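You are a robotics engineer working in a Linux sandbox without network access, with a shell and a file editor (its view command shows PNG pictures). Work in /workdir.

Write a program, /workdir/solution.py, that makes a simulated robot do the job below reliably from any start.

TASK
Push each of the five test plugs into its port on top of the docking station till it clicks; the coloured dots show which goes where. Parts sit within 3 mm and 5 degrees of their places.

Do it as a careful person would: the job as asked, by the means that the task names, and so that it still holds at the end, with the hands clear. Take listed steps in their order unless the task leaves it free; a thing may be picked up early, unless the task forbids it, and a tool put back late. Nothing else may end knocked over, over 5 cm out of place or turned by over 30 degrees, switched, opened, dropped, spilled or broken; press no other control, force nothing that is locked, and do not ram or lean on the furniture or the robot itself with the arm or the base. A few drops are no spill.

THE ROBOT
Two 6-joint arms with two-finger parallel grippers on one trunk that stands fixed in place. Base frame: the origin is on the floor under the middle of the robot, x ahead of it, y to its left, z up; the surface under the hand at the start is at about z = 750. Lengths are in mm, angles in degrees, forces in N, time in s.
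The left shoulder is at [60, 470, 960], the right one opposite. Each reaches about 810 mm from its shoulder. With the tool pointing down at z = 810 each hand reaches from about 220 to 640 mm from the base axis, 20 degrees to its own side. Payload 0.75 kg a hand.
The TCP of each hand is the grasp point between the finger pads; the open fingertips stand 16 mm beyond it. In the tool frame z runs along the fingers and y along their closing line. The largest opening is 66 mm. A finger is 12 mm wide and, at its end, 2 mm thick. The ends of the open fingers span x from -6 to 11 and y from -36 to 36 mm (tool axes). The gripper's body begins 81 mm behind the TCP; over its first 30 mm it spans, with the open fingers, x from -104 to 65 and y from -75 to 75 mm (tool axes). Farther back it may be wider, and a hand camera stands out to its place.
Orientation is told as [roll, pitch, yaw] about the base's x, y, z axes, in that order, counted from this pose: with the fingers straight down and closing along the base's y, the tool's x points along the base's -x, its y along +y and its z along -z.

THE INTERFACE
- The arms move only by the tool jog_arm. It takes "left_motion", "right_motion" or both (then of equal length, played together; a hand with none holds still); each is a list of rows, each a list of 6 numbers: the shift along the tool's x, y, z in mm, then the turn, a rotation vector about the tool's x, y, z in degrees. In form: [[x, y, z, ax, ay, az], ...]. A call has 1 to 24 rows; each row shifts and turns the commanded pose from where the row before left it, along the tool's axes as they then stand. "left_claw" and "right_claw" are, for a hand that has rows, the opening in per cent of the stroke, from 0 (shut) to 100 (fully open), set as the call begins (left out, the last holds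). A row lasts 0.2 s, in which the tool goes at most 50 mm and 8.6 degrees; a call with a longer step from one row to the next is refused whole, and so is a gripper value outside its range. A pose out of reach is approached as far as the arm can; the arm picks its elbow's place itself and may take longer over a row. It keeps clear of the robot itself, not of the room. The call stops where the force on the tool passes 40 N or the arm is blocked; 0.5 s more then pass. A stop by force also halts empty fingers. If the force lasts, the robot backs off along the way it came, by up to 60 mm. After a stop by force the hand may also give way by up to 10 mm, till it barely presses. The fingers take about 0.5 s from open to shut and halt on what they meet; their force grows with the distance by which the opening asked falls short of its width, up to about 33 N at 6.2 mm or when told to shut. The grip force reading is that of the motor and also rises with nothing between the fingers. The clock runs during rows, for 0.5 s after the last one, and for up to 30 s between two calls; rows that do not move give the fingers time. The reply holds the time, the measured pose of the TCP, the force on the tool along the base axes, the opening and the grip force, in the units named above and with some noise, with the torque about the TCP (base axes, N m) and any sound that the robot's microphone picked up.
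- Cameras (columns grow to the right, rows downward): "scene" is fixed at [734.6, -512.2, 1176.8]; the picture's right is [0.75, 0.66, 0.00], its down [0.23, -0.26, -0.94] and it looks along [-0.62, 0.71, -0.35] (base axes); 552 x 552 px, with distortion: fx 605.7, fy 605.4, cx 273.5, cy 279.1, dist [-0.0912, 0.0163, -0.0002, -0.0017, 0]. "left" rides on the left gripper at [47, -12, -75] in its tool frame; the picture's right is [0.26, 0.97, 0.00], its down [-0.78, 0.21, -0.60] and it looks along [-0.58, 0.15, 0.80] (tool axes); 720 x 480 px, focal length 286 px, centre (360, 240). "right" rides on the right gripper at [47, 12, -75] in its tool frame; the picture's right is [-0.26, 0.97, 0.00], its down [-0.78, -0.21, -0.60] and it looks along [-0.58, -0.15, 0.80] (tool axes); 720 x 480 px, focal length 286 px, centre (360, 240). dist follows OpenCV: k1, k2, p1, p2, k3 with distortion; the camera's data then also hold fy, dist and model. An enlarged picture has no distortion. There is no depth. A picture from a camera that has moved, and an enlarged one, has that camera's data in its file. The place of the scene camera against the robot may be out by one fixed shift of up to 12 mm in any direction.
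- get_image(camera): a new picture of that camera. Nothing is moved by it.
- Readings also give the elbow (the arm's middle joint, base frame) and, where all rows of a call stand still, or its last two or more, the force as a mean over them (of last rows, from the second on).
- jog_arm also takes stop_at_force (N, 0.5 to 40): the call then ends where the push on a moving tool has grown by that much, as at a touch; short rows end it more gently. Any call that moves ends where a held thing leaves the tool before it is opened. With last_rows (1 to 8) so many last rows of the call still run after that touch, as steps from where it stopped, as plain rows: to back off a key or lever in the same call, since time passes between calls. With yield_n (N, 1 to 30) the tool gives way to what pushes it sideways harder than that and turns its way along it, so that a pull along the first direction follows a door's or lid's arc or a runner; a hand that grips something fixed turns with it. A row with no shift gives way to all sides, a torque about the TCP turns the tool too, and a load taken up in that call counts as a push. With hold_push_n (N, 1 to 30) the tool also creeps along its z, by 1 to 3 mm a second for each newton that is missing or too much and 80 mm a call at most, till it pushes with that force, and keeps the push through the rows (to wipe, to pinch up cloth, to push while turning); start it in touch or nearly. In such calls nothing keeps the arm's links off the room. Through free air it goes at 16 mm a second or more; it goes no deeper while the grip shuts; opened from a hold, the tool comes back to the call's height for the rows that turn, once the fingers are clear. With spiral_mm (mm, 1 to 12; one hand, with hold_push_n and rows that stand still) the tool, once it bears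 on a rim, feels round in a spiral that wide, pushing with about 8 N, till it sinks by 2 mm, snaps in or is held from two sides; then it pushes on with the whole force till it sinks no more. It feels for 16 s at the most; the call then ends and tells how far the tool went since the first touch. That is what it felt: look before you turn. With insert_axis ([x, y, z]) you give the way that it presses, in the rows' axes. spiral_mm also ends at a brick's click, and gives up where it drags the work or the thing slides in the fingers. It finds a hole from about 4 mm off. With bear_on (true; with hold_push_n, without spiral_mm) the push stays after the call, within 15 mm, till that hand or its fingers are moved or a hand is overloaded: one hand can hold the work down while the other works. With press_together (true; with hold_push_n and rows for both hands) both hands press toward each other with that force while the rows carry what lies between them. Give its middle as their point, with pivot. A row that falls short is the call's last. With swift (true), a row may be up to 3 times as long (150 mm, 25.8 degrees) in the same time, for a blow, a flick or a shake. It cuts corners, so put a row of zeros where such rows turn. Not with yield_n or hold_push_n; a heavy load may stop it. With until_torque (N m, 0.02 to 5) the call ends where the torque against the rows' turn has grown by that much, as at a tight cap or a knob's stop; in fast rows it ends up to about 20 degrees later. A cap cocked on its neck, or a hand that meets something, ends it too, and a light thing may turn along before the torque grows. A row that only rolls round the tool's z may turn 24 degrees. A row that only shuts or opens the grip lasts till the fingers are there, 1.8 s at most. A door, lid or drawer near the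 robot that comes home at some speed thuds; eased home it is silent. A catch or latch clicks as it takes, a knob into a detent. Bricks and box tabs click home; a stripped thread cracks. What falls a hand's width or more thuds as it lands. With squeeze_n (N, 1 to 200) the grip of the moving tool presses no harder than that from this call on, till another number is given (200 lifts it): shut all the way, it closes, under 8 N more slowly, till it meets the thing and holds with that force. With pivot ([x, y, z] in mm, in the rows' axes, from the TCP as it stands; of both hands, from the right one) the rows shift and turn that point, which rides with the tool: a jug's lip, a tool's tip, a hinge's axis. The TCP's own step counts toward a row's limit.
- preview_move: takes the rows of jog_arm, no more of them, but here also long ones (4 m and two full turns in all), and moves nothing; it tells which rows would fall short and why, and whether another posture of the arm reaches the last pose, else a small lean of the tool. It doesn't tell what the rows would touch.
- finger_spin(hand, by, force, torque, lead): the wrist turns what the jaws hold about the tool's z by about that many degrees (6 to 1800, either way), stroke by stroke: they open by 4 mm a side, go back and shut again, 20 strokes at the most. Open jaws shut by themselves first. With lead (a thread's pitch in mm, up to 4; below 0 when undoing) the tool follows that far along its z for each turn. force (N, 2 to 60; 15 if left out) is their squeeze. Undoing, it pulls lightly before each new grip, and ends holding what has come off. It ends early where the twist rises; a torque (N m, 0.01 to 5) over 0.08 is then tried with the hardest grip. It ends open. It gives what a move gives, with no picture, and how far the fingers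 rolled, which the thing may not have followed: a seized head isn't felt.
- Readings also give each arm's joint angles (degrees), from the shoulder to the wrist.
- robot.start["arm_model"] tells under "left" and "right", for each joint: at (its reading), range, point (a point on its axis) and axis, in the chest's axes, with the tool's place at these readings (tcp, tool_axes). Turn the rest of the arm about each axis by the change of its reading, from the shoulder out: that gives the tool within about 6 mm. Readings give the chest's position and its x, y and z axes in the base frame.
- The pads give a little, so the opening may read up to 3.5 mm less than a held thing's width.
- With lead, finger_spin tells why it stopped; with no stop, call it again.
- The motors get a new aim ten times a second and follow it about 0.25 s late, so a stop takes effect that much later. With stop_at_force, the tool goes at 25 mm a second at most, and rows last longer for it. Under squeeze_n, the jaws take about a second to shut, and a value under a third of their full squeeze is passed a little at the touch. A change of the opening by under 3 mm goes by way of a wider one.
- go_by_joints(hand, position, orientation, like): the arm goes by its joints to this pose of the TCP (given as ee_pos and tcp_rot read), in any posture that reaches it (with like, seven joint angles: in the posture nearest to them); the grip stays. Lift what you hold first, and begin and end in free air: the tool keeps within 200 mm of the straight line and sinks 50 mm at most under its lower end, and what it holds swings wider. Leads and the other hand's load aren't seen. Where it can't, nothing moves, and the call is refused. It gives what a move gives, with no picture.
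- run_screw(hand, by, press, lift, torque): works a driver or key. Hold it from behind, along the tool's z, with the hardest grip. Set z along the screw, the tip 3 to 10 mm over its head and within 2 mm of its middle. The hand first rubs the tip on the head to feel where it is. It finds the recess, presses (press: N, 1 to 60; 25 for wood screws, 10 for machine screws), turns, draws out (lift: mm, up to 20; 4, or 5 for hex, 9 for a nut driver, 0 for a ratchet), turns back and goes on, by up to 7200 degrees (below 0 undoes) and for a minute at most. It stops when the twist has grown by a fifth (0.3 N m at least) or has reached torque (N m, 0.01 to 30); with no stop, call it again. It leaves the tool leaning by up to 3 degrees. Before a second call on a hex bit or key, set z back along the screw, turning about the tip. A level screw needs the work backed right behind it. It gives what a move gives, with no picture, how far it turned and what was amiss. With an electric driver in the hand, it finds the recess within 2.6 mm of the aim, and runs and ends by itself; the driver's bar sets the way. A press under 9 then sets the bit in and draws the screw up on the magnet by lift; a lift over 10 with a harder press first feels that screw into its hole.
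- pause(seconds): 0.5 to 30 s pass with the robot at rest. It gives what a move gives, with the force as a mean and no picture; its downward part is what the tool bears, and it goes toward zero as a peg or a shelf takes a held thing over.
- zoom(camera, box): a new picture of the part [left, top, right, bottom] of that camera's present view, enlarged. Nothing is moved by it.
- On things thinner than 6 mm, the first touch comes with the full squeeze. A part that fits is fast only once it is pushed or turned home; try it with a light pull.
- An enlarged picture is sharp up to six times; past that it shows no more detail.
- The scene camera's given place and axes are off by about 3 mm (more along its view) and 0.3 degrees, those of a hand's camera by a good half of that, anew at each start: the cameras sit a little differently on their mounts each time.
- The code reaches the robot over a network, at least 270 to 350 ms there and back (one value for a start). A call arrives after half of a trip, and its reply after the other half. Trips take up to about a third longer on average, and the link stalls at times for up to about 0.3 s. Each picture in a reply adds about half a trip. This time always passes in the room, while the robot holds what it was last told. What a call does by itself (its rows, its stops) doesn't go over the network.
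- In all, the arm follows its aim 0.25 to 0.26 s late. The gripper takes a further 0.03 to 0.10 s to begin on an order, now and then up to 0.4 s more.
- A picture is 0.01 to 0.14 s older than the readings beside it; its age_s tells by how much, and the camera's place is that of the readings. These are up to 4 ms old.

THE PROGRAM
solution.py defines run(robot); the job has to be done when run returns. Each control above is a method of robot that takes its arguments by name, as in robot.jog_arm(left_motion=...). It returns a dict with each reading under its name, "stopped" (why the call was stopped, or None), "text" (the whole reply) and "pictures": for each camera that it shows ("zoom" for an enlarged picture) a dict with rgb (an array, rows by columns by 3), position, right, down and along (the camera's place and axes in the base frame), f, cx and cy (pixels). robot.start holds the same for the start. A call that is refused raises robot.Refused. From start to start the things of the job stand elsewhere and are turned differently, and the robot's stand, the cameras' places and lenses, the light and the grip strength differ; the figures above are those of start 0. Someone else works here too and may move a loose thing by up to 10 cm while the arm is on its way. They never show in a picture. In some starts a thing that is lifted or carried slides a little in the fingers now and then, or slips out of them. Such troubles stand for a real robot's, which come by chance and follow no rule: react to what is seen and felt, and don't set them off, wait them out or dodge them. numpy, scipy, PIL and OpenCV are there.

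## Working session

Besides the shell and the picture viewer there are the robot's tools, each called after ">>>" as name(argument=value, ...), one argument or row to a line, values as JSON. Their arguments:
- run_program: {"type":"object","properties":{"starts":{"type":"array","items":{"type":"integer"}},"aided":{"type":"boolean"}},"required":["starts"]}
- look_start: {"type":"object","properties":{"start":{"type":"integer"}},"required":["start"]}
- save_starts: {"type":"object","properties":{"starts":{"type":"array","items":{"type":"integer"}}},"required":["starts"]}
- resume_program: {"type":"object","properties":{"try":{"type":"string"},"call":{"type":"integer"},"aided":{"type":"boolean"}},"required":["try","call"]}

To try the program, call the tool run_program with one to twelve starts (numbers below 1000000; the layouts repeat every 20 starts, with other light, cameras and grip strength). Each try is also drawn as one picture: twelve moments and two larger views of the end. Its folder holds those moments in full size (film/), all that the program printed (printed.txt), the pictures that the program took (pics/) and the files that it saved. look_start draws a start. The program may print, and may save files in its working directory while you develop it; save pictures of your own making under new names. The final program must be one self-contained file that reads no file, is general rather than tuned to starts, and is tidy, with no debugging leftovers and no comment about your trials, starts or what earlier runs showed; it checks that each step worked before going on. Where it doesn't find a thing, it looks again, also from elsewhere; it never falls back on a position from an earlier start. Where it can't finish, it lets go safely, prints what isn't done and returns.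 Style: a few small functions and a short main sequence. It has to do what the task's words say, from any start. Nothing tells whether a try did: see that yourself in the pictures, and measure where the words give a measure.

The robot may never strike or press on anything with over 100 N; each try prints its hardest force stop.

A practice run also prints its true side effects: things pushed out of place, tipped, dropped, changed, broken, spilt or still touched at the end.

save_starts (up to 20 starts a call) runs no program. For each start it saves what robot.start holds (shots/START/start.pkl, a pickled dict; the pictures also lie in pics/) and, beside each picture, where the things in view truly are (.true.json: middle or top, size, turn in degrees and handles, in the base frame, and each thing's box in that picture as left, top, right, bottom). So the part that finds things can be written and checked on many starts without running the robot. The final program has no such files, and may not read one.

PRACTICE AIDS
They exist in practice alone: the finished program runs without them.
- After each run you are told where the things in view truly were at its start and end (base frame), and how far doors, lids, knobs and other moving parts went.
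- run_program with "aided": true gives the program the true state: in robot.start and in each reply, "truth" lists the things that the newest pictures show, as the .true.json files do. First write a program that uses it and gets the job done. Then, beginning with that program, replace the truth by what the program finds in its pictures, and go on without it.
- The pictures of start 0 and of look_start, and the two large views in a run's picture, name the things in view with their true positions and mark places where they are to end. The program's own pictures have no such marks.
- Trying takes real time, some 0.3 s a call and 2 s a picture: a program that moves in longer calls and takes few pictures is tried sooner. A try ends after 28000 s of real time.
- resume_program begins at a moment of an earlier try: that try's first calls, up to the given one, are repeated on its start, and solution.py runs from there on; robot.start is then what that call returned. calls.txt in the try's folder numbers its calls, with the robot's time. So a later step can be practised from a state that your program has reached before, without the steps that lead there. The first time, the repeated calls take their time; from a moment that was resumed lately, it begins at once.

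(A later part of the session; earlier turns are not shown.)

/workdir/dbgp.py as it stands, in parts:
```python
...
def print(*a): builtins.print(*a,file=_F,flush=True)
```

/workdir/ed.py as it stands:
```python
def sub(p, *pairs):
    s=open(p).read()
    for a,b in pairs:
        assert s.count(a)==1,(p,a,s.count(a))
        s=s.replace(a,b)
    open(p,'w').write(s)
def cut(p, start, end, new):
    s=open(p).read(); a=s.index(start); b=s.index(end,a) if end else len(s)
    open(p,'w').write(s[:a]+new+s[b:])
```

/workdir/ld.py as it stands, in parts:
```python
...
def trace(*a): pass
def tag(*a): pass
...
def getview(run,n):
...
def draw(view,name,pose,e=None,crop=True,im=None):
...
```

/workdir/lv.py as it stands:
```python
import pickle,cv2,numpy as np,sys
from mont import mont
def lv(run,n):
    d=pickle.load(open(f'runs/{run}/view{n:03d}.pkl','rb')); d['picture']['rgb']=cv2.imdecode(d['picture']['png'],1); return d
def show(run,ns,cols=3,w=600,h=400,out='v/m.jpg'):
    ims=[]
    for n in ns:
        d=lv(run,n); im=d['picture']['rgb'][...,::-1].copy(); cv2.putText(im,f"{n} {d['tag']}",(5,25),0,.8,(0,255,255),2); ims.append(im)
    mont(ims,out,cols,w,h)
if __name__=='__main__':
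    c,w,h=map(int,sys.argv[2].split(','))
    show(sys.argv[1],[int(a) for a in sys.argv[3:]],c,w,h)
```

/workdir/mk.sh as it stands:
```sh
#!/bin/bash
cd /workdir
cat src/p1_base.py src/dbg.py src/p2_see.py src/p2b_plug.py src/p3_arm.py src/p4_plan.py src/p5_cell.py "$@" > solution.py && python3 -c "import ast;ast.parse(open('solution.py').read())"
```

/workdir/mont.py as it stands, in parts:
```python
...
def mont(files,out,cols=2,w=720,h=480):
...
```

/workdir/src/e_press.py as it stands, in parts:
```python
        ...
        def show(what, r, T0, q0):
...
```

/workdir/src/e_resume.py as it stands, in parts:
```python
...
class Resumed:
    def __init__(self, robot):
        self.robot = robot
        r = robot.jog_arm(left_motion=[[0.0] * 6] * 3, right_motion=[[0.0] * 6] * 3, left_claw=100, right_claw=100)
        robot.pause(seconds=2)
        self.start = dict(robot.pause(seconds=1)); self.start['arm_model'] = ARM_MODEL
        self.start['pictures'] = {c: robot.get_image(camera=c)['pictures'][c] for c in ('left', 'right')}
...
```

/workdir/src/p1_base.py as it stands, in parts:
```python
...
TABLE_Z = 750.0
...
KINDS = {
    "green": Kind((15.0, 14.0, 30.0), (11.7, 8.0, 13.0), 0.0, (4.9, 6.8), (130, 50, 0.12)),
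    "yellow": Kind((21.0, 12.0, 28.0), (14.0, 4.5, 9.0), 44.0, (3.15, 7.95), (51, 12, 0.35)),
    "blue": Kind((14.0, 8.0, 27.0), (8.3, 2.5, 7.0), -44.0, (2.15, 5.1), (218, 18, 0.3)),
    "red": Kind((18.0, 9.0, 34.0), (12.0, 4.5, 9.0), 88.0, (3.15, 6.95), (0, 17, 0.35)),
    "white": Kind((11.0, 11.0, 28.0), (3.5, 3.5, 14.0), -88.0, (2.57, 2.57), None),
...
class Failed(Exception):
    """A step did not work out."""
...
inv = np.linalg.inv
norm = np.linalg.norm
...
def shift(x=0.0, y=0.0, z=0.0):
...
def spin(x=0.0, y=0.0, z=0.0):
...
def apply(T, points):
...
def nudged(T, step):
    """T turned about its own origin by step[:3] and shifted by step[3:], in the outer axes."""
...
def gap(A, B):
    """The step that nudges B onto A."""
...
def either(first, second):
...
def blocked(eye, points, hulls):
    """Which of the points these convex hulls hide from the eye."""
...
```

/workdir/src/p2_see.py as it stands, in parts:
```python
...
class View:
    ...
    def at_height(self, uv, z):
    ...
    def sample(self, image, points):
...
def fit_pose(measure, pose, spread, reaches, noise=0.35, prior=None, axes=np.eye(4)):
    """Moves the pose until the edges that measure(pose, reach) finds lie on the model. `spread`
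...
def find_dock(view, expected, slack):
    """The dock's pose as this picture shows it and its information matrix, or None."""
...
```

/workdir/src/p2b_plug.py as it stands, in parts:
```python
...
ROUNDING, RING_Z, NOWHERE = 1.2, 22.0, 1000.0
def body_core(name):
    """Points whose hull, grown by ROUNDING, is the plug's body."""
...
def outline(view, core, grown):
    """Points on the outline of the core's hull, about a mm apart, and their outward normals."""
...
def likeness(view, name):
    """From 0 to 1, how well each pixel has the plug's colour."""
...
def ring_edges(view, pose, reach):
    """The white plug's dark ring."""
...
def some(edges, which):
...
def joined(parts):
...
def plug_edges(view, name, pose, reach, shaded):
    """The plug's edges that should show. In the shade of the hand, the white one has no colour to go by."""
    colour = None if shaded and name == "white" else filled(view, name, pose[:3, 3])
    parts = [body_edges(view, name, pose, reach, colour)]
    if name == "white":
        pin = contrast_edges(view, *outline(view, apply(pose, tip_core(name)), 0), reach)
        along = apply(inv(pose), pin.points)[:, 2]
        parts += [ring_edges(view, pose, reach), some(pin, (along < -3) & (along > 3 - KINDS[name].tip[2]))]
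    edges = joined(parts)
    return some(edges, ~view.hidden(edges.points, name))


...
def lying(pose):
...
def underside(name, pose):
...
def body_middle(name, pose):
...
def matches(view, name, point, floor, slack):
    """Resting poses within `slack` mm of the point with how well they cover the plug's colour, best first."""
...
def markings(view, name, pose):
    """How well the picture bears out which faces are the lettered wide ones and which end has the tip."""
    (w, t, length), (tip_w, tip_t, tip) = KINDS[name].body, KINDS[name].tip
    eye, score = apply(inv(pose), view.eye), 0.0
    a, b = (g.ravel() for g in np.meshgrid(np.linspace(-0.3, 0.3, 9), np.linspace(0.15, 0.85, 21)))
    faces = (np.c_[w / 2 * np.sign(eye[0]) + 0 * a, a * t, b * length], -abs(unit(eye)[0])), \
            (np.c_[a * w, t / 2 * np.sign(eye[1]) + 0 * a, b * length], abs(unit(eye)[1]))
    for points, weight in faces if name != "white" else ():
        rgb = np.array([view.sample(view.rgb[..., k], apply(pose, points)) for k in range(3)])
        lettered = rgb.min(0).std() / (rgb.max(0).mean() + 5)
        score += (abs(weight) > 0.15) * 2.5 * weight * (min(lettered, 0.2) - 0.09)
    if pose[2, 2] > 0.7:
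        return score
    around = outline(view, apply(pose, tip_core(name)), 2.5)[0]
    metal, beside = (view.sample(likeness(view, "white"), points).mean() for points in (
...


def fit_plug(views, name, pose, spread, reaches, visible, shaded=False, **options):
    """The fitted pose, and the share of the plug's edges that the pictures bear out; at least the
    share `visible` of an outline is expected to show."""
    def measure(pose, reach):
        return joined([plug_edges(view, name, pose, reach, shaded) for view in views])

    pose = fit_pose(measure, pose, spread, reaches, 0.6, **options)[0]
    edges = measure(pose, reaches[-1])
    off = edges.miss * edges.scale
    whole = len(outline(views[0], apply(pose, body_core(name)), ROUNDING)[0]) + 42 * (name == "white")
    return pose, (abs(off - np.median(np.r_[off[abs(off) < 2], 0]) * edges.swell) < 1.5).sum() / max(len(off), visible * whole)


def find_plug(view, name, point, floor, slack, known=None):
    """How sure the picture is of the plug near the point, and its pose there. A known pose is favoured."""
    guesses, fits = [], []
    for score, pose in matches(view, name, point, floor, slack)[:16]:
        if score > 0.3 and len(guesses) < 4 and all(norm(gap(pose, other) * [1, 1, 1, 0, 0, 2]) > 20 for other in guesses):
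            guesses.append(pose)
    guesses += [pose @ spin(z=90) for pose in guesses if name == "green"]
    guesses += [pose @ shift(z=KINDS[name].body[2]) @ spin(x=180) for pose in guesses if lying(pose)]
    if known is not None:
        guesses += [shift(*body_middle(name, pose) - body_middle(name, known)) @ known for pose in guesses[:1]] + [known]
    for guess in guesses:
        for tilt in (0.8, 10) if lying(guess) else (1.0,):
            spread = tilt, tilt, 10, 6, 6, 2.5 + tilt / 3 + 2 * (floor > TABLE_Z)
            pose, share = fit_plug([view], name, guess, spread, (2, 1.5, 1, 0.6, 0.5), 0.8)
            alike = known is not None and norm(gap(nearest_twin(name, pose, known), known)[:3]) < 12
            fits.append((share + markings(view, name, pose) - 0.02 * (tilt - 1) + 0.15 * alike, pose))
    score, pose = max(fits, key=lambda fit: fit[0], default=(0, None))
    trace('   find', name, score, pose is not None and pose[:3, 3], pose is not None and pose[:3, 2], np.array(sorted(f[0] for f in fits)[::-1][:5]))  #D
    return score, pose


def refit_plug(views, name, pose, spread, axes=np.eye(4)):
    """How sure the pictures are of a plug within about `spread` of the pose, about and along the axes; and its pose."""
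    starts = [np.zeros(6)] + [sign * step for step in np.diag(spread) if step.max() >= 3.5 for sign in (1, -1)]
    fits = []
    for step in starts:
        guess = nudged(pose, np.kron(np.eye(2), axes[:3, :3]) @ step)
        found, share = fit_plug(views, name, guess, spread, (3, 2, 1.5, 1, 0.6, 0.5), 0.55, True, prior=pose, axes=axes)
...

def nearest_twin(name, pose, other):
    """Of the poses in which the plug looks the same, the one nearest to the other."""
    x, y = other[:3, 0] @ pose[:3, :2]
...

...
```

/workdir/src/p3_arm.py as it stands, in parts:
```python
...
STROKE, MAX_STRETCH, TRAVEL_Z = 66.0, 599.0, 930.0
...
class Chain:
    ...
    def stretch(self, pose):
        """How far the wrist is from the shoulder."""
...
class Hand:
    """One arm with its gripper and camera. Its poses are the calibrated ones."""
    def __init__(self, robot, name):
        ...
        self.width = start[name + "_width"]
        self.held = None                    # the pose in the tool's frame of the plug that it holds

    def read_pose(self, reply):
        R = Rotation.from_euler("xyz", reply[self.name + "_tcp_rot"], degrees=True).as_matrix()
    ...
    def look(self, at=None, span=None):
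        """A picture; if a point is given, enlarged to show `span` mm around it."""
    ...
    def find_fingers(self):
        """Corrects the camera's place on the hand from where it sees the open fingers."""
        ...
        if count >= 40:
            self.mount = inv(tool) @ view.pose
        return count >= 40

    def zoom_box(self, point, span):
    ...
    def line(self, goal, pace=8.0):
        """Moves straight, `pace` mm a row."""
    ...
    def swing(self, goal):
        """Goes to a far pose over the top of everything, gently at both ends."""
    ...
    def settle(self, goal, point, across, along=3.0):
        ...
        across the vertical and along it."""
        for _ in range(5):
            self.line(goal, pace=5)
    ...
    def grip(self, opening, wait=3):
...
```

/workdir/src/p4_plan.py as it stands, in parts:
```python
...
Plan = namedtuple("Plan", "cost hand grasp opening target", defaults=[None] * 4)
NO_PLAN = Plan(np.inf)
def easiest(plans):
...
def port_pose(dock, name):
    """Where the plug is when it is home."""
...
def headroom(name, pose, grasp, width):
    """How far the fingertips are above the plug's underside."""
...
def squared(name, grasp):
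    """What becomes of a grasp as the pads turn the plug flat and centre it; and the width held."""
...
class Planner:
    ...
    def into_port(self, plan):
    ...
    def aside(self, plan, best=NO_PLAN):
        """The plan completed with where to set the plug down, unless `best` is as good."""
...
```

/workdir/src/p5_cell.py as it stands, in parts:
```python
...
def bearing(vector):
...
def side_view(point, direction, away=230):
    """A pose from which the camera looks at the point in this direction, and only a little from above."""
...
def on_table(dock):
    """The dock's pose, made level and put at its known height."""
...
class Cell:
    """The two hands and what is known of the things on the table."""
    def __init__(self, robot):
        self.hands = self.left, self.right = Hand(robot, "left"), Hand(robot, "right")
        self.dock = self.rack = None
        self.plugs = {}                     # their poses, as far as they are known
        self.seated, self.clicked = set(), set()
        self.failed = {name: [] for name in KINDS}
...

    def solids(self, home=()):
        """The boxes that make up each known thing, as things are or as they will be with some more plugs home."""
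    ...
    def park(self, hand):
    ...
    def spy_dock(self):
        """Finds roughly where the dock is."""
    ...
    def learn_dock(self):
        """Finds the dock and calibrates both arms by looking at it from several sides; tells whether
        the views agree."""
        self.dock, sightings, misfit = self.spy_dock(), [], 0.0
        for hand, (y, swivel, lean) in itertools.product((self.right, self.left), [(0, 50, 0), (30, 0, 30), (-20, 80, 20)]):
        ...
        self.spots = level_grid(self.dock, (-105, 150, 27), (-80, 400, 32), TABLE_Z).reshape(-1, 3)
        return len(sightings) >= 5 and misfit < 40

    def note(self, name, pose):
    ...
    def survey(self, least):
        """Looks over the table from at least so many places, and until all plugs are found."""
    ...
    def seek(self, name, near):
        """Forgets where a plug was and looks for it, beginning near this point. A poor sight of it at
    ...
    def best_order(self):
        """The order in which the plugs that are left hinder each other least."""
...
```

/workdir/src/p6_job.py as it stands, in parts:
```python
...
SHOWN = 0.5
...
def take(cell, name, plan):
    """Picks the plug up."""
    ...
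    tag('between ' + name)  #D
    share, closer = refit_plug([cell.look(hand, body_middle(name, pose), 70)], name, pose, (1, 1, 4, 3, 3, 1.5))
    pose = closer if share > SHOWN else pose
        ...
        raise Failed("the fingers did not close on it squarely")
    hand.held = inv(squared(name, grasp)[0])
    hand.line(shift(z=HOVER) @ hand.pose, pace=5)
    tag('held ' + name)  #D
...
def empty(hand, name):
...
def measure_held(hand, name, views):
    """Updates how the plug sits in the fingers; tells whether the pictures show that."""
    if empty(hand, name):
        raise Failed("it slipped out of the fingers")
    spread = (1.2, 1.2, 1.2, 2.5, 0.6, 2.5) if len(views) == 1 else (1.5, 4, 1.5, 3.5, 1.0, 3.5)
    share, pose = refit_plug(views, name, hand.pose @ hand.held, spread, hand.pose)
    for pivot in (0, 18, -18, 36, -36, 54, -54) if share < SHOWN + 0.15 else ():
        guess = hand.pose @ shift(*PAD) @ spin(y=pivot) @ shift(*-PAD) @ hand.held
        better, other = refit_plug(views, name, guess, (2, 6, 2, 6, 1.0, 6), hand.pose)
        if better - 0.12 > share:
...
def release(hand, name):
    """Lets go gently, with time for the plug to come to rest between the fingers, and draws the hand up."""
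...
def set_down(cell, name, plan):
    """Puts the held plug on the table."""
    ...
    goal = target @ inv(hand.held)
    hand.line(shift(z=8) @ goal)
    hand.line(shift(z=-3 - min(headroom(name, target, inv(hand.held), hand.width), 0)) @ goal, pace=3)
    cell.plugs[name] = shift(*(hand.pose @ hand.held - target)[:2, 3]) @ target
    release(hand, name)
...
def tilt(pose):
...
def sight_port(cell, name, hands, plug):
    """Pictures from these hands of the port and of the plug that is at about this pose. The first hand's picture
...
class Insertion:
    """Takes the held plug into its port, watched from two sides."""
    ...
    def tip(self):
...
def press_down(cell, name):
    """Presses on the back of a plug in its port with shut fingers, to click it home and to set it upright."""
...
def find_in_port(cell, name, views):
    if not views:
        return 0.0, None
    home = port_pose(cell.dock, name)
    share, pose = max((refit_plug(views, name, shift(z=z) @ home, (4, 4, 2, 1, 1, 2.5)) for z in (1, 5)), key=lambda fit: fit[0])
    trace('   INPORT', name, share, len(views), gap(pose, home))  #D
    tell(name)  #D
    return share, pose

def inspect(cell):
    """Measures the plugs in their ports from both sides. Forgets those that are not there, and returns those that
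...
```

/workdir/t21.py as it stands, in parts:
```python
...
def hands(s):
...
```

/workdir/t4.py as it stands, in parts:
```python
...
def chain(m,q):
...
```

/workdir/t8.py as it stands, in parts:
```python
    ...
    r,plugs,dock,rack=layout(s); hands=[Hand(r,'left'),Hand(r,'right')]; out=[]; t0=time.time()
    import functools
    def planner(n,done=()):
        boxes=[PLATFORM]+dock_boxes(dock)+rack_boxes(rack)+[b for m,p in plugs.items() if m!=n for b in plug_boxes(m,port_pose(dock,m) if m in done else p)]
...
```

View /workdir/v/m.jpg

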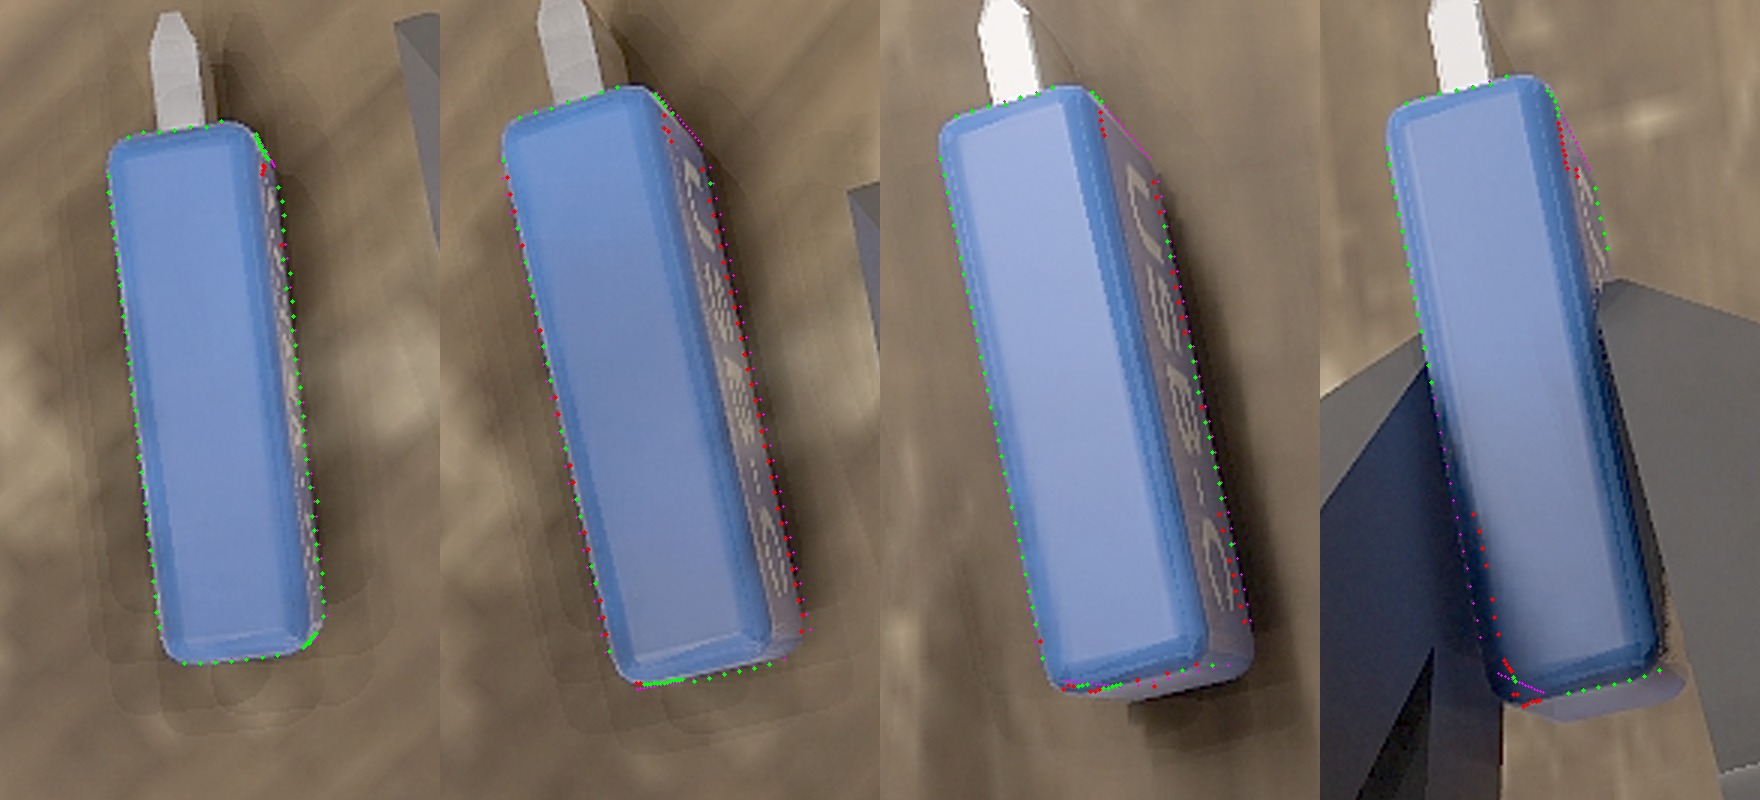

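```bash
cd /workdir; python3 - <<'E'
from ed import *
sub('src/p1_base.py',("import functools\n","import contextlib\nimport functools\n"))
sub('src/p2b_plug.py',
("for tilt in (0.8, 10) if lying(guess) else (1.0,):","for tilt in (0.3, 10) if lying(guess) else (0.6,):"),
("""        along = apply(inv(pose), pin.points)[:, 2]
        parts += [ring_edges(view, pose, reach), some(pin, (along < -3) & (along > 3 - KINDS[name].tip[2]))]
""","""        along, behind = apply(inv(pose), pin.points)[:, 2], blocked(view.eye, pin.points, [ConvexHull(apply(pose, body_core(name)))])
        parts += [ring_edges(view, pose, reach), some(pin, (along < -3) & (along > 3 - KINDS[name].tip[2]) & ~behind)]
"""))
sub('src/p3_arm.py',("""        self.held = None                    # the pose in the tool's frame of the plug that it holds
""","""        self.held = None                    # the pose in the tool's frame of the plug that it holds
        self.source = None                  # the tool's pose when it took that plug
"""))
sub('src/p5_cell.py',("""        self.hands = self.left, self.right = Hand(robot, "left"), Hand(robot, "right")
""","""        self.robot = robot
        self.hands = self.left, self.right = Hand(robot, "left"), Hand(robot, "right")
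"""),
("""    def solids(self, home=()):""","""    @contextlib.contextmanager
    def attempt(self, what):
        \"\"\"Reports a step that goes wrong, and carries on.\"\"\"
        try:
            yield
        except (Failed, self.robot.Refused) as trouble:
            print(f"{what}: {trouble}.")
            trace('FAILED', what, trouble)  #D

    def solids(self, home=()):"""))
sub('src/p6_job.py',
("name, pose, (1, 1, 4, 3, 3, 1.5))","name, pose, (0.3, 0.3, 4, 3, 3, 1.5))"),
("    hand.held = inv(squared(name, grasp)[0])\n","    hand.held, hand.source = inv(squared(name, grasp)[0]), pose @ grasp\n"),
('''    """Updates how the plug sits in the fingers; tells whether the pictures show that."""''',
 '''    """Updates how the plug sits in the fingers; tells whether the pictures show that. Only the other hand
    can see how it has pivoted between them."""'''),
("""    spread = (1.2, 1.2, 1.2, 2.5, 0.6, 2.5) if len(views) == 1 else (1.5, 4, 1.5, 3.5, 1.0, 3.5)
""","""    watched = any(norm(view.eye - hand.pose[:3, 3]) > 150 for view in views)
    spread = (1.0, 4, 1.0, 3.5, 1.0, 3.5) if watched else (0.4, 0.8, 0.4, 2.5, 0.6, 2.5)
"""),
("if share < SHOWN + 0.15 else ():","if watched and share < SHOWN + 0.15 else ():"),
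("(2, 6, 2, 6, 1.0, 6)","(1.0, 6, 1.0, 6, 1.0, 6)"),
("""    hand.line(shift(z=8) @ goal)
    hand.line(shift(z=-3 - min(headroom(name, target, inv(hand.held), hand.width), 0)) @ goal, pace=3)
""","""    with cell.attempt(f"Setting the {name} plug down"):
        hand.line(shift(z=8) @ goal)
        hand.line(shift(z=-3 - min(headroom(name, target, inv(hand.held), hand.width), 0)) @ goal, pace=3)
"""))
cut('src/p6_job.py','def inspect(cell):',None,'''def face_dock(cell):
    """Brings both cameras to look at the dock from its sides; tells whether it shows there."""
    middle = cell.dock[:3, 3]
    for hand in cell.hands:
        hand.grip(STROKE, 1)
        cell.park(hand)
    for hand in cell.hands:
        hand.swing(side_view(middle, np.clip(bearing(middle - hand.chain.shoulder), -50, 50)))
    tag('inspect dock')  #D
    found = find_dock(cell.look(cell.left, middle, 240), cell.dock, 70)
    cell.dock = on_table(found[0]) if found else cell.dock
    return bool(found)


def inspect(cell):
    """Measures the plugs in their ports from both sides. Forgets those that are not there, and returns those that
    still have to be pressed down."""
    if not face_dock(cell):
        cell.dock = cell.spy_dock()
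        face_dock(cell)
    amiss = []
    for name in sorted(cell.seated):
        tag('inspect ' + name)  #D
        views = sight_port(cell, name, cell.hands, port_pose(cell.dock, name))
        share, pose = find_in_port(cell, name, views)
        if views and share < SHOWN:
            trace('NOT HOME', name)  #D
            cell.seated.remove(name)
            cell.clicked.discard(name)
            del cell.plugs[name]
        elif not views or tilt(pose) > 3 or pose[2, 3] - cell.dock[2, 3] > 2.2 or name not in cell.clicked:
            amiss.append(name)
    return amiss


# ---------------------------------------------------------------- the job

def next_move(cell, name, stuck):
    """What to do with the plug as it now lies or is held. One that is `stuck` is only set down."""
    for hand in cell.hands:
        if hand.held is not None:
            hand.grip(0)
            if not empty(hand, name):
                planner, held, back = cell.planner(name), Plan(0, hand, inv(hand.held)), hand.source @ hand.held
                plan = NO_PLAN if stuck else planner.into_port(held)
                back = held._replace(cost=1000, target=shift(z=underside(name, cell.plugs[name]) - underside(name, back)) @ back)
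                return plan if plan.cost < 20 else easiest([plan, planner.aside(held), back])
            hand.held = None
            cell.seek(name, hand.pose[:3, 3])
    for again in False, True:
        if again and name in cell.plugs:
            cell.seek(name, body_middle(name, cell.plugs[name]))
        plan = cell.planner(name).plan(cell.plugs[name]) if name in cell.plugs else NO_PLAN
        if plan.cost < np.inf:
            return plan
    return NO_PLAN


def plug_in(cell, name):
    """Gets one plug into its port, by way of the table if it has to be taken anew. It ends with empty hands."""
    stuck = False
    for tries_left in range(9, -4, -1):
        with cell.attempt(f"The {name} plug"):
            plan = next_move(cell, name, stuck or tries_left <= 0)
            if plan.hand is None or (plan.hand.held is None and tries_left <= 0):
                return
            trace('PLAN', name, plan.hand.name, plan.cost, 'open', plan.opening, 'lean', np.degrees(np.arctan2(-plan.grasp[2, 0], -plan.grasp[2, 2])), plan.target[:3, 3], 'stretch', plan.hand.chain.stretch(plan.target @ plan.grasp))  #D
            if plan.hand.held is None:
                take(cell, name, plan)
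            stuck = plan.target[2, 3] > cell.dock[2, 3] - 10
            if not stuck:
                set_down(cell, name, plan)
            elif Insertion(cell, name, plan).run():
                return
    for hand in cell.hands:
        if hand.held is not None:
            release(hand, name)


def work_round(cell, lookouts):
    """Plugs in what is left and checks all; tells whether nothing was amiss."""
    cell.survey(lookouts)
    for name in cell.best_order():
        plug_in(cell, name)
        if name in cell.seated - cell.clicked:
            press_down(cell, name)
    amiss = inspect(cell)
    for name in amiss:
        press_down(cell, name)
    return len(cell.seated) == len(KINDS) and not amiss


def run(robot):
    cell = Cell(robot)
    _T['truth'] = robot.start.get('truth')  #D
    for attempt in range(5):
        with cell.attempt("The job"):
            if not cell.calibrated:
                cell.learn_dock()
            if work_round(cell, 0 if cell.plugs else 4):
                break
    for hand in cell.hands:
        with cell.attempt("Clearing the hands"):
            cell.park(hand)
    missing = [name for name in KINDS if name not in cell.clicked]
    print("Not plugged in: " + ", ".join(missing) if missing else "All five plugs clicked home.")
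''')
sub('src/p6_job.py',("for attempt in range(5):","for _ in range(5):"))
sub('src/p5_cell.py',("""        \"\"\"Finds the dock and calibrates both arms by looking at it from several sides; tells whether
        the views agree.\"\"\"
""","""        \"\"\"Finds the dock and calibrates both arms by looking at it from several sides.\"\"\"
        for hand in self.hands:
            hand.find_fingers()
"""),
("        return len(sightings) >= 5 and misfit < 40\n","""        if len(sightings) < 5 or misfit > 40:
            raise Failed("the views of the docking station do not agree")
        self.calibrated = True
"""),
("        self.dock = self.rack = None\n","        self.dock = self.rack = None\n        self.calibrated = False\n"))
sub('src/p3_arm.py',("""            self.mount = inv(tool) @ view.pose
        return count >= 40
""","""            self.mount = inv(tool) @ view.pose
"""))
E
./mk.sh src/p6_job.py; python3 t42.py; python3 t8.py 16
```

```text
014_start3 51 near yellow 0.74 [365.38  62.62 759.68] [-0.12 -0.99 -0.  ] [368.0, 74.0, 758.0] 1.0s
014_start3 52 near yellow 1.16 [366.31  65.52 762.  ] [-0.1  -0.96  0.25] [368.0, 74.0, 758.0] 1.0s
014_start3 53 near yellow 0.73 [365.59  64.43 761.91] [-0.1  -0.99  0.  ] [368.0, 74.0, 758.0] 0.9s
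014_start3 58 near yellow 1.25 [335.9  153.73 761.12] [-0.35 -0.94  0.  ] [339.0, 161.0, 756.0] 1.3s
014_start3 60 far yellow 1.23 [336.7  155.42 755.22] [-0.36 -0.93  0.  ] [339.0, 161.0, 756.0] 1.2s
014_start15 14 far white 0.76 [471.52   6.06 755.73] [ 0.15  0.99 -0.  ] [477.0, 5.0, 755.0] 1.4s
014_start15 46 near white 0.56 [485.52  19.   749.8 ] [ 0.14  0.99 -0.  ] [477.0, 5.0, 755.0] 1.4s
014_start15 69 far white 0.78 [471.18   5.56 755.91] [0.15 0.99 0.  ] [477.0, 5.0, 755.0] 1.3s
014_start15 103 near white 0.51 [484.21  18.9  750.44] [ 0.12  0.99 -0.  ] [477.0, 5.0, 755.0] 1.5s
014_start15 159 near white 0.47 [485.12  19.19 749.82] [0.14 0.99 0.  ] [477.0, 5.0, 755.0] 1.4s
014_start15 163 near white 0.32 [475.05  14.43 757.3 ] [0.17 0.99 0.  ] [472.0, 8.0, 756.0] 1.4s
014_start15 220 near white 0.43 [472.19  11.28 760.9 ] [0.2  0.98 0.07] [472.0, 8.0, 756.0] 1.5s
014_start12 14 far white 0.44 [405.81   1.13 750.21] [-0.99 -0.1  -0.  ] [284.0, -129.0, 755.0] 1.1s
014_start12 15 far white 0.44 [464.87   6.95 750.98] [ 1.    0.09 -0.  ] [284.0, -129.0, 755.0] 1.1s
014_start12 123 far white 0.67 [ 285.77 -127.79  756.68] [0.9  0.44 0.  ] [284.0, -129.0, 755.0] 1.1s
014_start12 124 near white 0.68 [ 286.94 -124.47  759.05] [0.9  0.44 0.  ] [284.0, -129.0, 755.0] 1.3s
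014_start12 172 near white 0.94 [ 549.82 -269.21  767.39] [-0.01  0.02 -1.  ] [552.0, -276.0, 771.0] 1.2s
014_start12 229 near white 0.80 [ 551.23 -271.62  768.55] [-0.  0. -1.] [552.0, -276.0, 771.0] 1.1s
014_start16 13 far white 0.49 [481.78  95.4  751.14] [1.   0.04 0.  ] [565.0, -43.0, 755.0] 1.0s
014_start16 14 far white 0.51 [420.87  92.45 750.37] [-1.   -0.05 -0.  ] [565.0, -43.0, 755.0] 0.8s
014_start16 38 far blue 1.39 [354.03  55.69 758.24] [-0.97 -0.23  0.  ] [358.0, 54.0, 757.0] 0.9s
014_start16 39 near blue 0.77 [357.96  51.56 761.91] [0.97 0.23 0.  ] [358.0, 54.0, 757.0] 1.1s
014_start16 40 near blue 0.78 [353.96  53.28 762.77] [-0.97 -0.23  0.02] [358.0, 54.0, 757.0] 0.8s
16 | 11s | B: l -45 w8+20 c11.7 [ 365. -174.  757.] -> r 50 w8+20 c3.7 | W: r 110 w11+31 skew25,5 c46.2 [360. -53. 756.] -> r 50 w11+20 c8.6 | G: l 20 w14+20 c3.0 [360. -25. 763.] -> r 20 w15+20 c0.0 | R: l 30 w9+20 c0.3 | Y: l 38 w12+20 c3.7 | 20s
```

```bash
cd /workdir; cat > t53.py <<'E'
exec(open('ld.py').read())
import sys
ims=[]
def trace(*a): print(*a)
for a in sys.argv[1:]:
    run,n=a.split(':'); n=int(n)
    d,v=getview(run,n); nm=d['tag'].split()[1]
    p=v.at_height(np.array([360.,240]),756)
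    known=(d.get('plugs') or {}).get(nm)
    if known is not None: p=body_middle(nm,known)
    sc,pose=find_plug(v,nm,p,750,20,known)
    if pose is None: ims.append(v.rgb[...,::-1]); continue
    e=plug_edges(v,nm,pose,.5,False); print('  marks',markings(v,nm,pose))
    ims.append(draw(v,nm,pose,e,im=draw(v,nm,pose,crop=False)))
mont(ims,'v/m.jpg',4,450,450)
E
python3 t53.py 014_start3:51 014_start3:53 014_start16:39 014_start16:40 014_start15:46 014_start15:163 014_start15:220 014_start12:124
```

```text
   find yellow 0.7421959257318171 [367.02  76.52 759.71] [-0.12 -0.99 -0.  ] [0.74 0.74 0.65 0.65 0.64]
  marks 0.0837514812873727
   find yellow 0.7314029735746328 [367.01  78.35 761.9 ] [-0.1  -0.99  0.  ] [0.73 0.69 0.65 0.64 0.53]
  marks 0.08777334394500319
   find blue 0.7708471793149341 [344.81  48.48 761.87] [0.97 0.23 0.  ] [0.77 0.69 0.67 0.53 0.51]
  marks -0.002768205300450535
   find blue 0.7826412572198305 [367.09  56.43 762.54] [-0.97 -0.23  0.02] [0.78 0.76 0.59 0.54 0.4 ]
  marks 0.3280258726044459
   find white 0.5559981220102093 [483.6    5.13 749.81] [ 0.14  0.99 -0.  ] [0.56 0.35 0.33 0.31 0.27]
  marks 0.07688184294044177
   find white 0.32129039507744983 [472.66   0.64 757.29] [0.17 0.99 0.  ] [0.32 0.32 0.31 0.25 0.21]
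  marks -0.07255456616286025
   find white 0.43404881132855516 [469.34  -2.39 759.93] [0.2  0.98 0.07] [0.43 0.31 0.29 0.29 0.23]
  marks -0.044865917353615316
   find white 0.6807343325451908 [ 274.36 -130.59  759.02] [0.9  0.44 0.  ] [0.68 0.56 0.41 0.41 0.31]
  marks -0.11018874437788617
```

View /workdir/v/m.jpg

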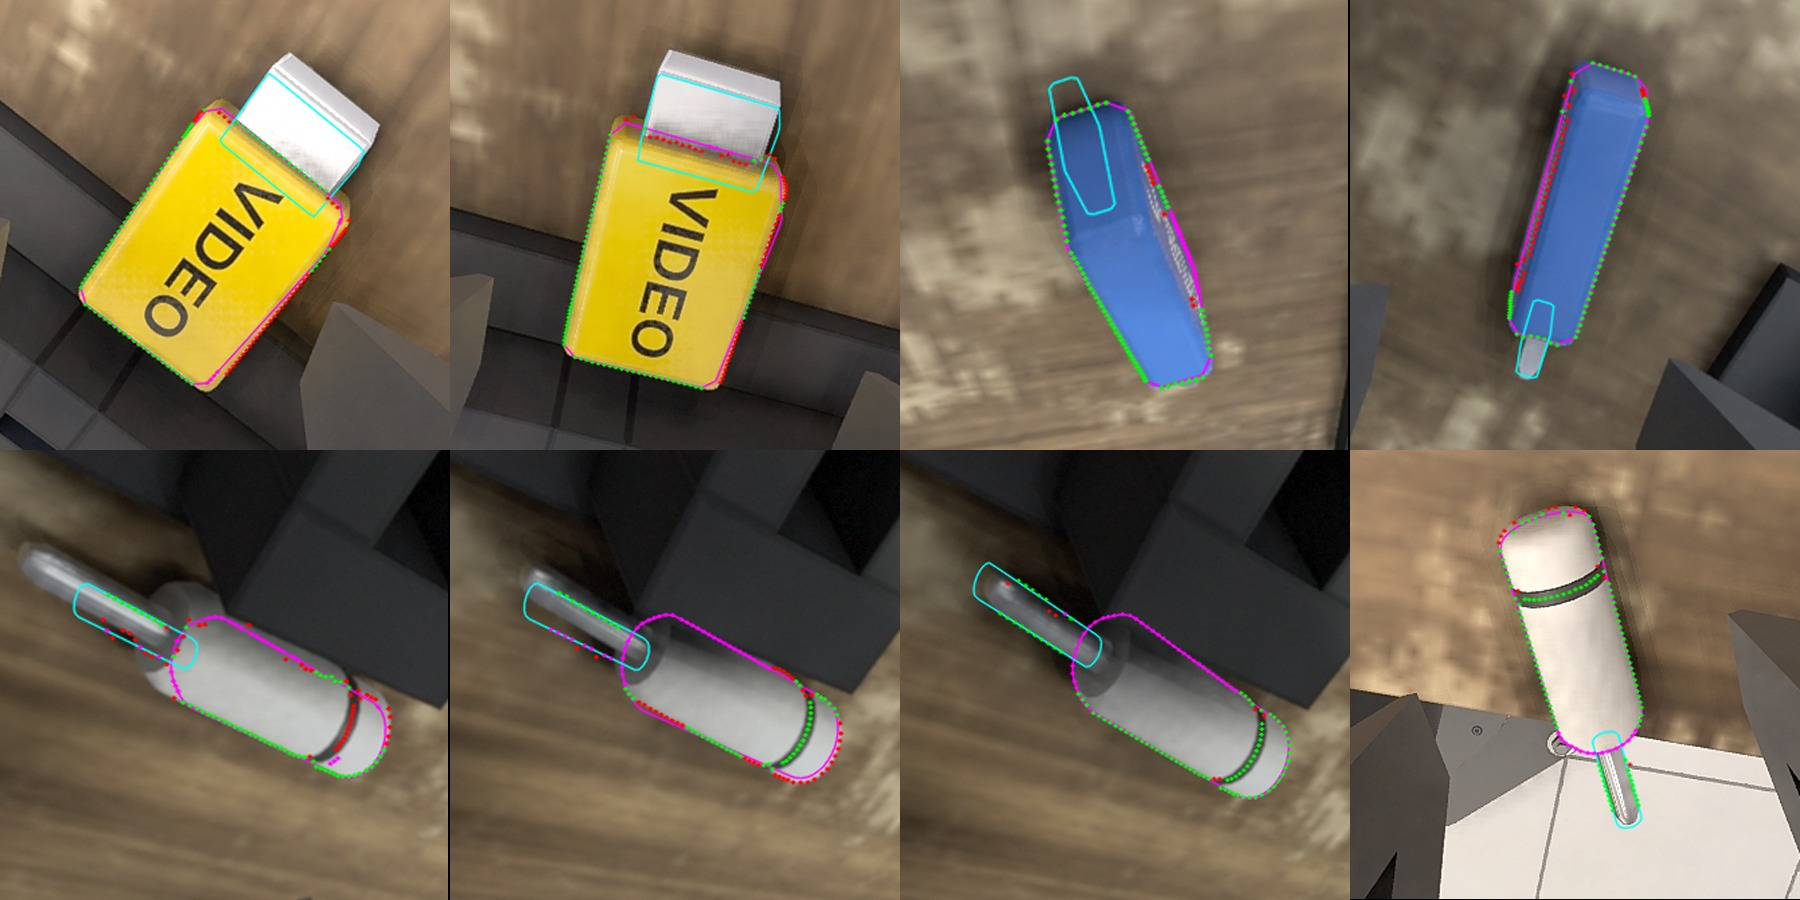

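```bash
cd /workdir; cat > t54.py <<'E'
exec(open('ld.py').read())
rng=np.random.default_rng(0)
name='white'
for run,ns in (('014_start15',[14,46,69,103,159,163,220]),('014_start12',[123,124])):
  for n in ns:
    d,v=getview(run,n)
    p=v.at_height(np.array([360.,240]),756)
    sc,pose=find_plug(v,name,p,750,20)
    k=shift(*p-body_middle(name,pose))@pose
    r=[fit_plug([v],name,g,(.3,.3,10,6,6,2.6),(2,1.5,1,.6,.5),.8,True) for g in (pose,k)]
    r2=refit_plug([v],name,k,(.3,.3,4,4,4,2))
    print(run,n,'%.2f'%sc,['%.2f'%s for _,s in r],'%.2f'%r2[0],[body_middle(name,q) for q,_ in r],body_middle(name,r2[1]))
out=[]
for run,ns in (('014_start15',[46,163]),('014_start12',[14,15,124]),('014_start16',[13,14,39,40]),('014_start3',[51]),('016_start11',[66,70,74])):
  for n in ns:
    d,v=getview(run,n); s=[]
    for i in range(5):
        p=v.at_height(rng.uniform([150,120],[570,360]),755.5)
        k=shift(*p)@spin(z=rng.uniform(0,360))@spin(x=90)@shift(z=-14)
        s.append(refit_plug([v],name,k,(.3,.3,4,4,4,2))[0])
    print(run,n,np.array(s))
E
python3 t54.py
```

```text
014_start15 14 0.76 ['0.56', '0.56'] 0.56 [array([471.64,   6.08, 755.57]), array([471.53,   6.08, 755.72])] [471.48   6.09 755.78]
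014_start15 46 0.56 ['0.51', '0.22'] 0.75 [array([483.55,  16.09, 751.92]), array([473.9 ,   9.89, 755.05])] [476.51   8.25 761.29]
014_start15 69 0.78 ['0.57', '0.57'] 0.66 [array([471.49,   6.41, 755.7 ]), array([471.5 ,   6.42, 755.69])] [475.51   6.   756.06]
014_start15 103 0.51 ['0.52', '0.84'] 0.84 [array([484.84,  19.58, 749.51]), array([476.18,   8.07, 761.51])] [476.25   8.16 761.4 ]
014_start15 159 0.47 ['0.54', '0.82'] 0.81 [array([484.05,  18.49, 751.14]), array([476.44,   8.43, 761.48])] [476.51   8.51 761.37]
014_start15 163 0.32 ['0.46', '0.27'] 0.67 [array([474.97,  14.35, 757.4 ]), array([474.68,  12.56, 754.8 ])] [472.1   11.18 761.07]
014_start15 220 0.43 ['0.77', '0.75'] 0.75 [array([472.22,  11.4 , 760.78]), array([472.38,  11.61, 760.53])] [472.47  11.73 760.39]
014_start12 123 0.67 ['0.80', '0.80'] 0.79 [array([ 285.63, -127.91,  758.07]), array([ 285.66, -127.89,  757.75])] [ 286.3  -127.56  757.35]
014_start12 124 0.68 ['0.92', '0.93'] 0.92 [array([ 286.99, -124.45,  759.09]), array([ 286.84, -124.48,  758.73])] [ 286.72 -124.5   758.47]
014_start15 46 [0.39 0.07 0.35 0.26 0.43]
014_start15 163 [0.37 0.24 0.08 0.35 0.32]
014_start12 14 [0.18 0.3  0.26 0.21 0.21]
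014_start12 15 [0.08 0.24 0.32 0.27 0.29]
014_start12 124 [0.28 0.22 0.24 0.2  0.35]
014_start16 13 [0.24 0.25 0.6  0.32 0.14]
014_start16 14 [0.22 0.13 0.08 0.21 0.22]
014_start16 39 [0.19 0.36 0.35 0.24 0.4 ]
014_start16 40 [0.12 0.24 0.18 0.23 0.2 ]
014_start3 51 [0.22 0.11 0.24 0.27 0.17]
016_start11 66 [0.   0.58 0.35 0.   0.37]
016_start11 70 [0.26 0.16 0.12 0.37 0.07]
016_start11 74 [0.   0.27 0.39 0.16 0.14]
```

```bash
cd /workdir; python3 - <<'E'
from ed import *
cut('src/p2b_plug.py','def fit_plug(','def nearest_twin','''def fit_plug(views, name, pose, spread, reaches, visible, shaded=False, **options):
    """The share of the plug's edges that the pictures bear out, and the fitted pose. At least the
    share `visible` of an outline is expected to show."""
    def measure(pose, reach):
        return joined([plug_edges(view, name, pose, reach, shaded) for view in views])

    pose = fit_pose(measure, pose, spread, reaches, 0.6, **options)[0]
    edges = measure(pose, reaches[-1])
    off = edges.miss * edges.scale
    whole = len(outline(views[0], apply(pose, body_core(name)), ROUNDING)[0]) + 42 * (name == "white")
    return (abs(off - np.median(np.r_[off[abs(off) < 2], 0]) * edges.swell) < 1.5).sum() / max(len(off), visible * whole), pose


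def refit_plug(views, name, pose, spread, axes=np.eye(4)):
    """How sure the pictures are of a plug within about `spread` of the pose, about and along the axes; and its pose."""
    fits = []
    for step in [np.zeros(6)] + [sign * step for step in np.diag(spread) if step.max() >= 3.5 for sign in (1, -1)]:
        guess = nudged(pose, np.kron(np.eye(2), axes[:3, :3]) @ step)
        fits.append(fit_plug(views, name, guess, spread, (3, 2, 1.5, 1, 0.6, 0.5), 0.55, True, prior=pose, axes=axes))
        if fits[-1][0] > 0.9:
            break
    share, found = max(fits, key=lambda fit: fit[0] - 0.01 * norm(gap(fit[1], pose)[3:]))  #D
    trace('   refit', name, share, len(views), np.kron(np.eye(2), axes[:3, :3].T) @ gap(found, pose))  #D
    return max(fits, key=lambda fit: fit[0] - 0.01 * norm(gap(fit[1], pose)[3:]))


def plug_guesses(view, name, point, floor, slack):
    """Resting poses near the point that are worth fitting."""
    guesses = []
    for score, pose in matches(view, name, point, floor, slack)[:16]:
        if score > 0.3 and len(guesses) < 4 and all(norm(gap(pose, other) * [1, 1, 1, 0, 0, 2]) > 20 for other in guesses):
            guesses.append(pose)
    guesses += [pose @ spin(z=90) for pose in guesses if name == "green"]
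    return guesses + [pose @ shift(z=KINDS[name].body[2]) @ spin(x=180) for pose in guesses if lying(pose)]


def find_plug(view, name, point, floor, slack, known=None):
    """How sure the picture is of the plug near the point, and its pose there. A known pose is favoured.
    A lying plug may be propped up on something, but that is taken to be unlikely."""
    def leeway(pose):
        return (0.3, 10) if lying(pose) else (0.6,)

    def scored(share, pose, tilt):
        alike = known is not None and norm(gap(nearest_twin(name, pose, known), known)[:3]) < 12
        return share + markings(view, name, pose) - 0.018 * tilt + 0.15 * alike, pose

    guesses, fits = plug_guesses(view, name, point, floor, slack), []
    if known is not None:
        guesses += [shift(*body_middle(name, pose) - body_middle(name, known)) @ known for pose in guesses[:1]] + [known]
    for guess in guesses:
        for tilt in leeway(guess):
            spread = tilt, tilt, 10, 6, 6, 2.5 + tilt / 3 + 2 * (floor > TABLE_Z)
            fits.append(scored(*fit_plug([view], name, guess, spread, (2, 1.5, 1, 0.6, 0.5), 0.8), tilt))
    if known is not None and surest(fits)[0] < 1.1:
        for guess in surest(fits)[1], known:
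            fits += [scored(*refit_plug([view], name, guess, (tilt, tilt, 4, 4, 4, 3)), tilt) for tilt in leeway(guess)]
    score, pose = surest(fits)  #D
    trace('   find', name, score, pose is not None and pose[:3, 3], pose is not None and pose[:3, 2], np.array(sorted(f[0] for f in fits)[::-1][:5]))  #D
    return surest(fits)


''')
sub('src/p2b_plug.py',
("def fit_plug(","""def surest(fits):
    return max(fits, key=lambda fit: fit[0], default=(0.0, None))


def fit_plug("""),
('''    """How well the picture bears out which faces are the lettered wide ones and which end has the tip."""''',
 '''    """How well the picture bears out the colour, which faces are the lettered wide ones and which end has the tip."""'''),
("""    eye, score = apply(inv(pose), view.eye), 0.0
    a, b = (g.ravel() for g in np.meshgrid(np.linspace(-0.3, 0.3, 9), np.linspace(0.15, 0.85, 21)))
""","""    a, b = (g.ravel() for g in np.meshgrid(np.linspace(-0.3, 0.3, 9), np.linspace(0.15, 0.85, 21)))
    eye, inside = apply(inv(pose), view.eye), apply(pose, np.c_[a * w, a * t, b * length])
    score = min(view.sample(likeness(view, name), inside).mean() - 0.3, 0)
"""))
sub('src/p6_job.py',("""    if not views:
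        return 0.0, None
    home = port_pose(cell.dock, name)
    share, pose = max((refit_plug(views, name, shift(z=z) @ home, (4, 4, 2, 1, 1, 2.5)) for z in (1, 5)), key=lambda fit: fit[0])
    trace('   INPORT', name, share, len(views), gap(pose, home))  #D
""","""    home = port_pose(cell.dock, name)
    share, pose = surest(refit_plug(views, name, shift(z=z) @ home, (4, 4, 2, 1, 1, 2.5)) for z in (1, 5) if views)
    trace('   INPORT', name, share, len(views), gap(either(pose, home), home))  #D
"""))
E
cat > t55.py <<'E'
exec(open('ld.py').read())
rng=np.random.default_rng(0)
for run,ns,far in (('014_start15',[46,103,159,163,220],14),('014_start12',[124],123),('014_start3',[51,52,53],None),('014_start16',[39,40],38)):
  for n in ns:
    d,v=getview(run,n); name=d['tag'].split()[1]
    p=v.at_height(np.array([360.,240]),756)
    if far:
        vf=getview(run,far)[1]; k=find_plug(vf,name,vf.at_height(np.array([360.,240]),756),750,20)[1]
    else: k=find_plug(v,name,p,750,20)[1]
    k=shift(*p-body_middle(name,k))@k
    t0=time.time(); sc,pose=find_plug(v,name,p,750,15,k)
    print(run,n,'%.2f'%sc,body_middle(name,pose),pose[:3,2],[t['centre'] for t in d['truth'] if t['name'].startswith(name)],'%.1fs'%(time.time()-t0))
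for run,ns in (('014_start12',[14,15]),('014_start16',[13,14,39]),('016_start11',[66,70])):
  for n in ns:
    d,v=getview(run,n); s=[]
    for i in range(3):
        p=v.at_height(rng.uniform([250,160],[470,320]),755.5)
        k=shift(*p)@spin(z=rng.uniform(0,360))@spin(x=90)@shift(z=-14)
        s.append(find_plug(v,'white',p,750,15,k)[0])
    print(run,n,np.array(s))
E
python3 t55.py; ./mk.sh src/p6_job.py
```

```text
014_start15 46 1.11 [476.58   8.32 761.19] [0.15 0.99 0.  ] [[477.0, 5.0, 755.0]] 5.3s
014_start15 103 1.15 [476.09   7.97 761.65] [0.15 0.99 0.  ] [[477.0, 5.0, 755.0]] 6.1s
014_start15 159 1.16 [476.35   8.33 761.62] [0.15 0.99 0.  ] [[477.0, 5.0, 755.0]] 5.7s
014_start15 163 0.86 [471.7   10.7  761.65] [0.23 0.97 0.  ] [[472.0, 8.0, 756.0]] 5.1s
014_start15 220 0.84 [471.38  10.42 762.07] [0.23 0.97 0.  ] [[472.0, 8.0, 756.0]] 5.3s
014_start12 124 0.97 [ 286.78 -124.49  758.62] [0.9  0.44 0.  ] [[284.0, -129.0, 755.0]] 2.0s
014_start3 51 1.05 [365.68  65.45 762.49] [-0.1  -0.95  0.29] [[368.0, 74.0, 758.0]] 3.5s
014_start3 52 1.49 [366.32  65.45 761.83] [-0.1  -0.96  0.25] [[368.0, 74.0, 758.0]] 1.5s
014_start3 53 1.03 [365.6   64.91 762.49] [-0.1  -0.99  0.  ] [[368.0, 74.0, 758.0]] 4.2s
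014_start16 39 0.85 [357.66  51.55 762.17] [-0.97 -0.23 -0.01] [[358.0, 54.0, 757.0]] 4.1s
014_start16 40 1.20 [359.51  56.8  749.71] [-0.97 -0.23 -0.  ] [[358.0, 54.0, 757.0]] 1.0s
014_start12 14 [ 0.46 -0.11  0.46]
014_start12 15 [0.01 0.56 0.45]
014_start16 13 [0.5  0.53 0.49]
014_start16 14 [-0.07  0.49  0.49]
014_start16 39 [0.02 0.1  0.03]
016_start11 66 [ 0.56 -0.27 -0.29]
016_start11 70 [-0.06  0.02 -0.02]
```

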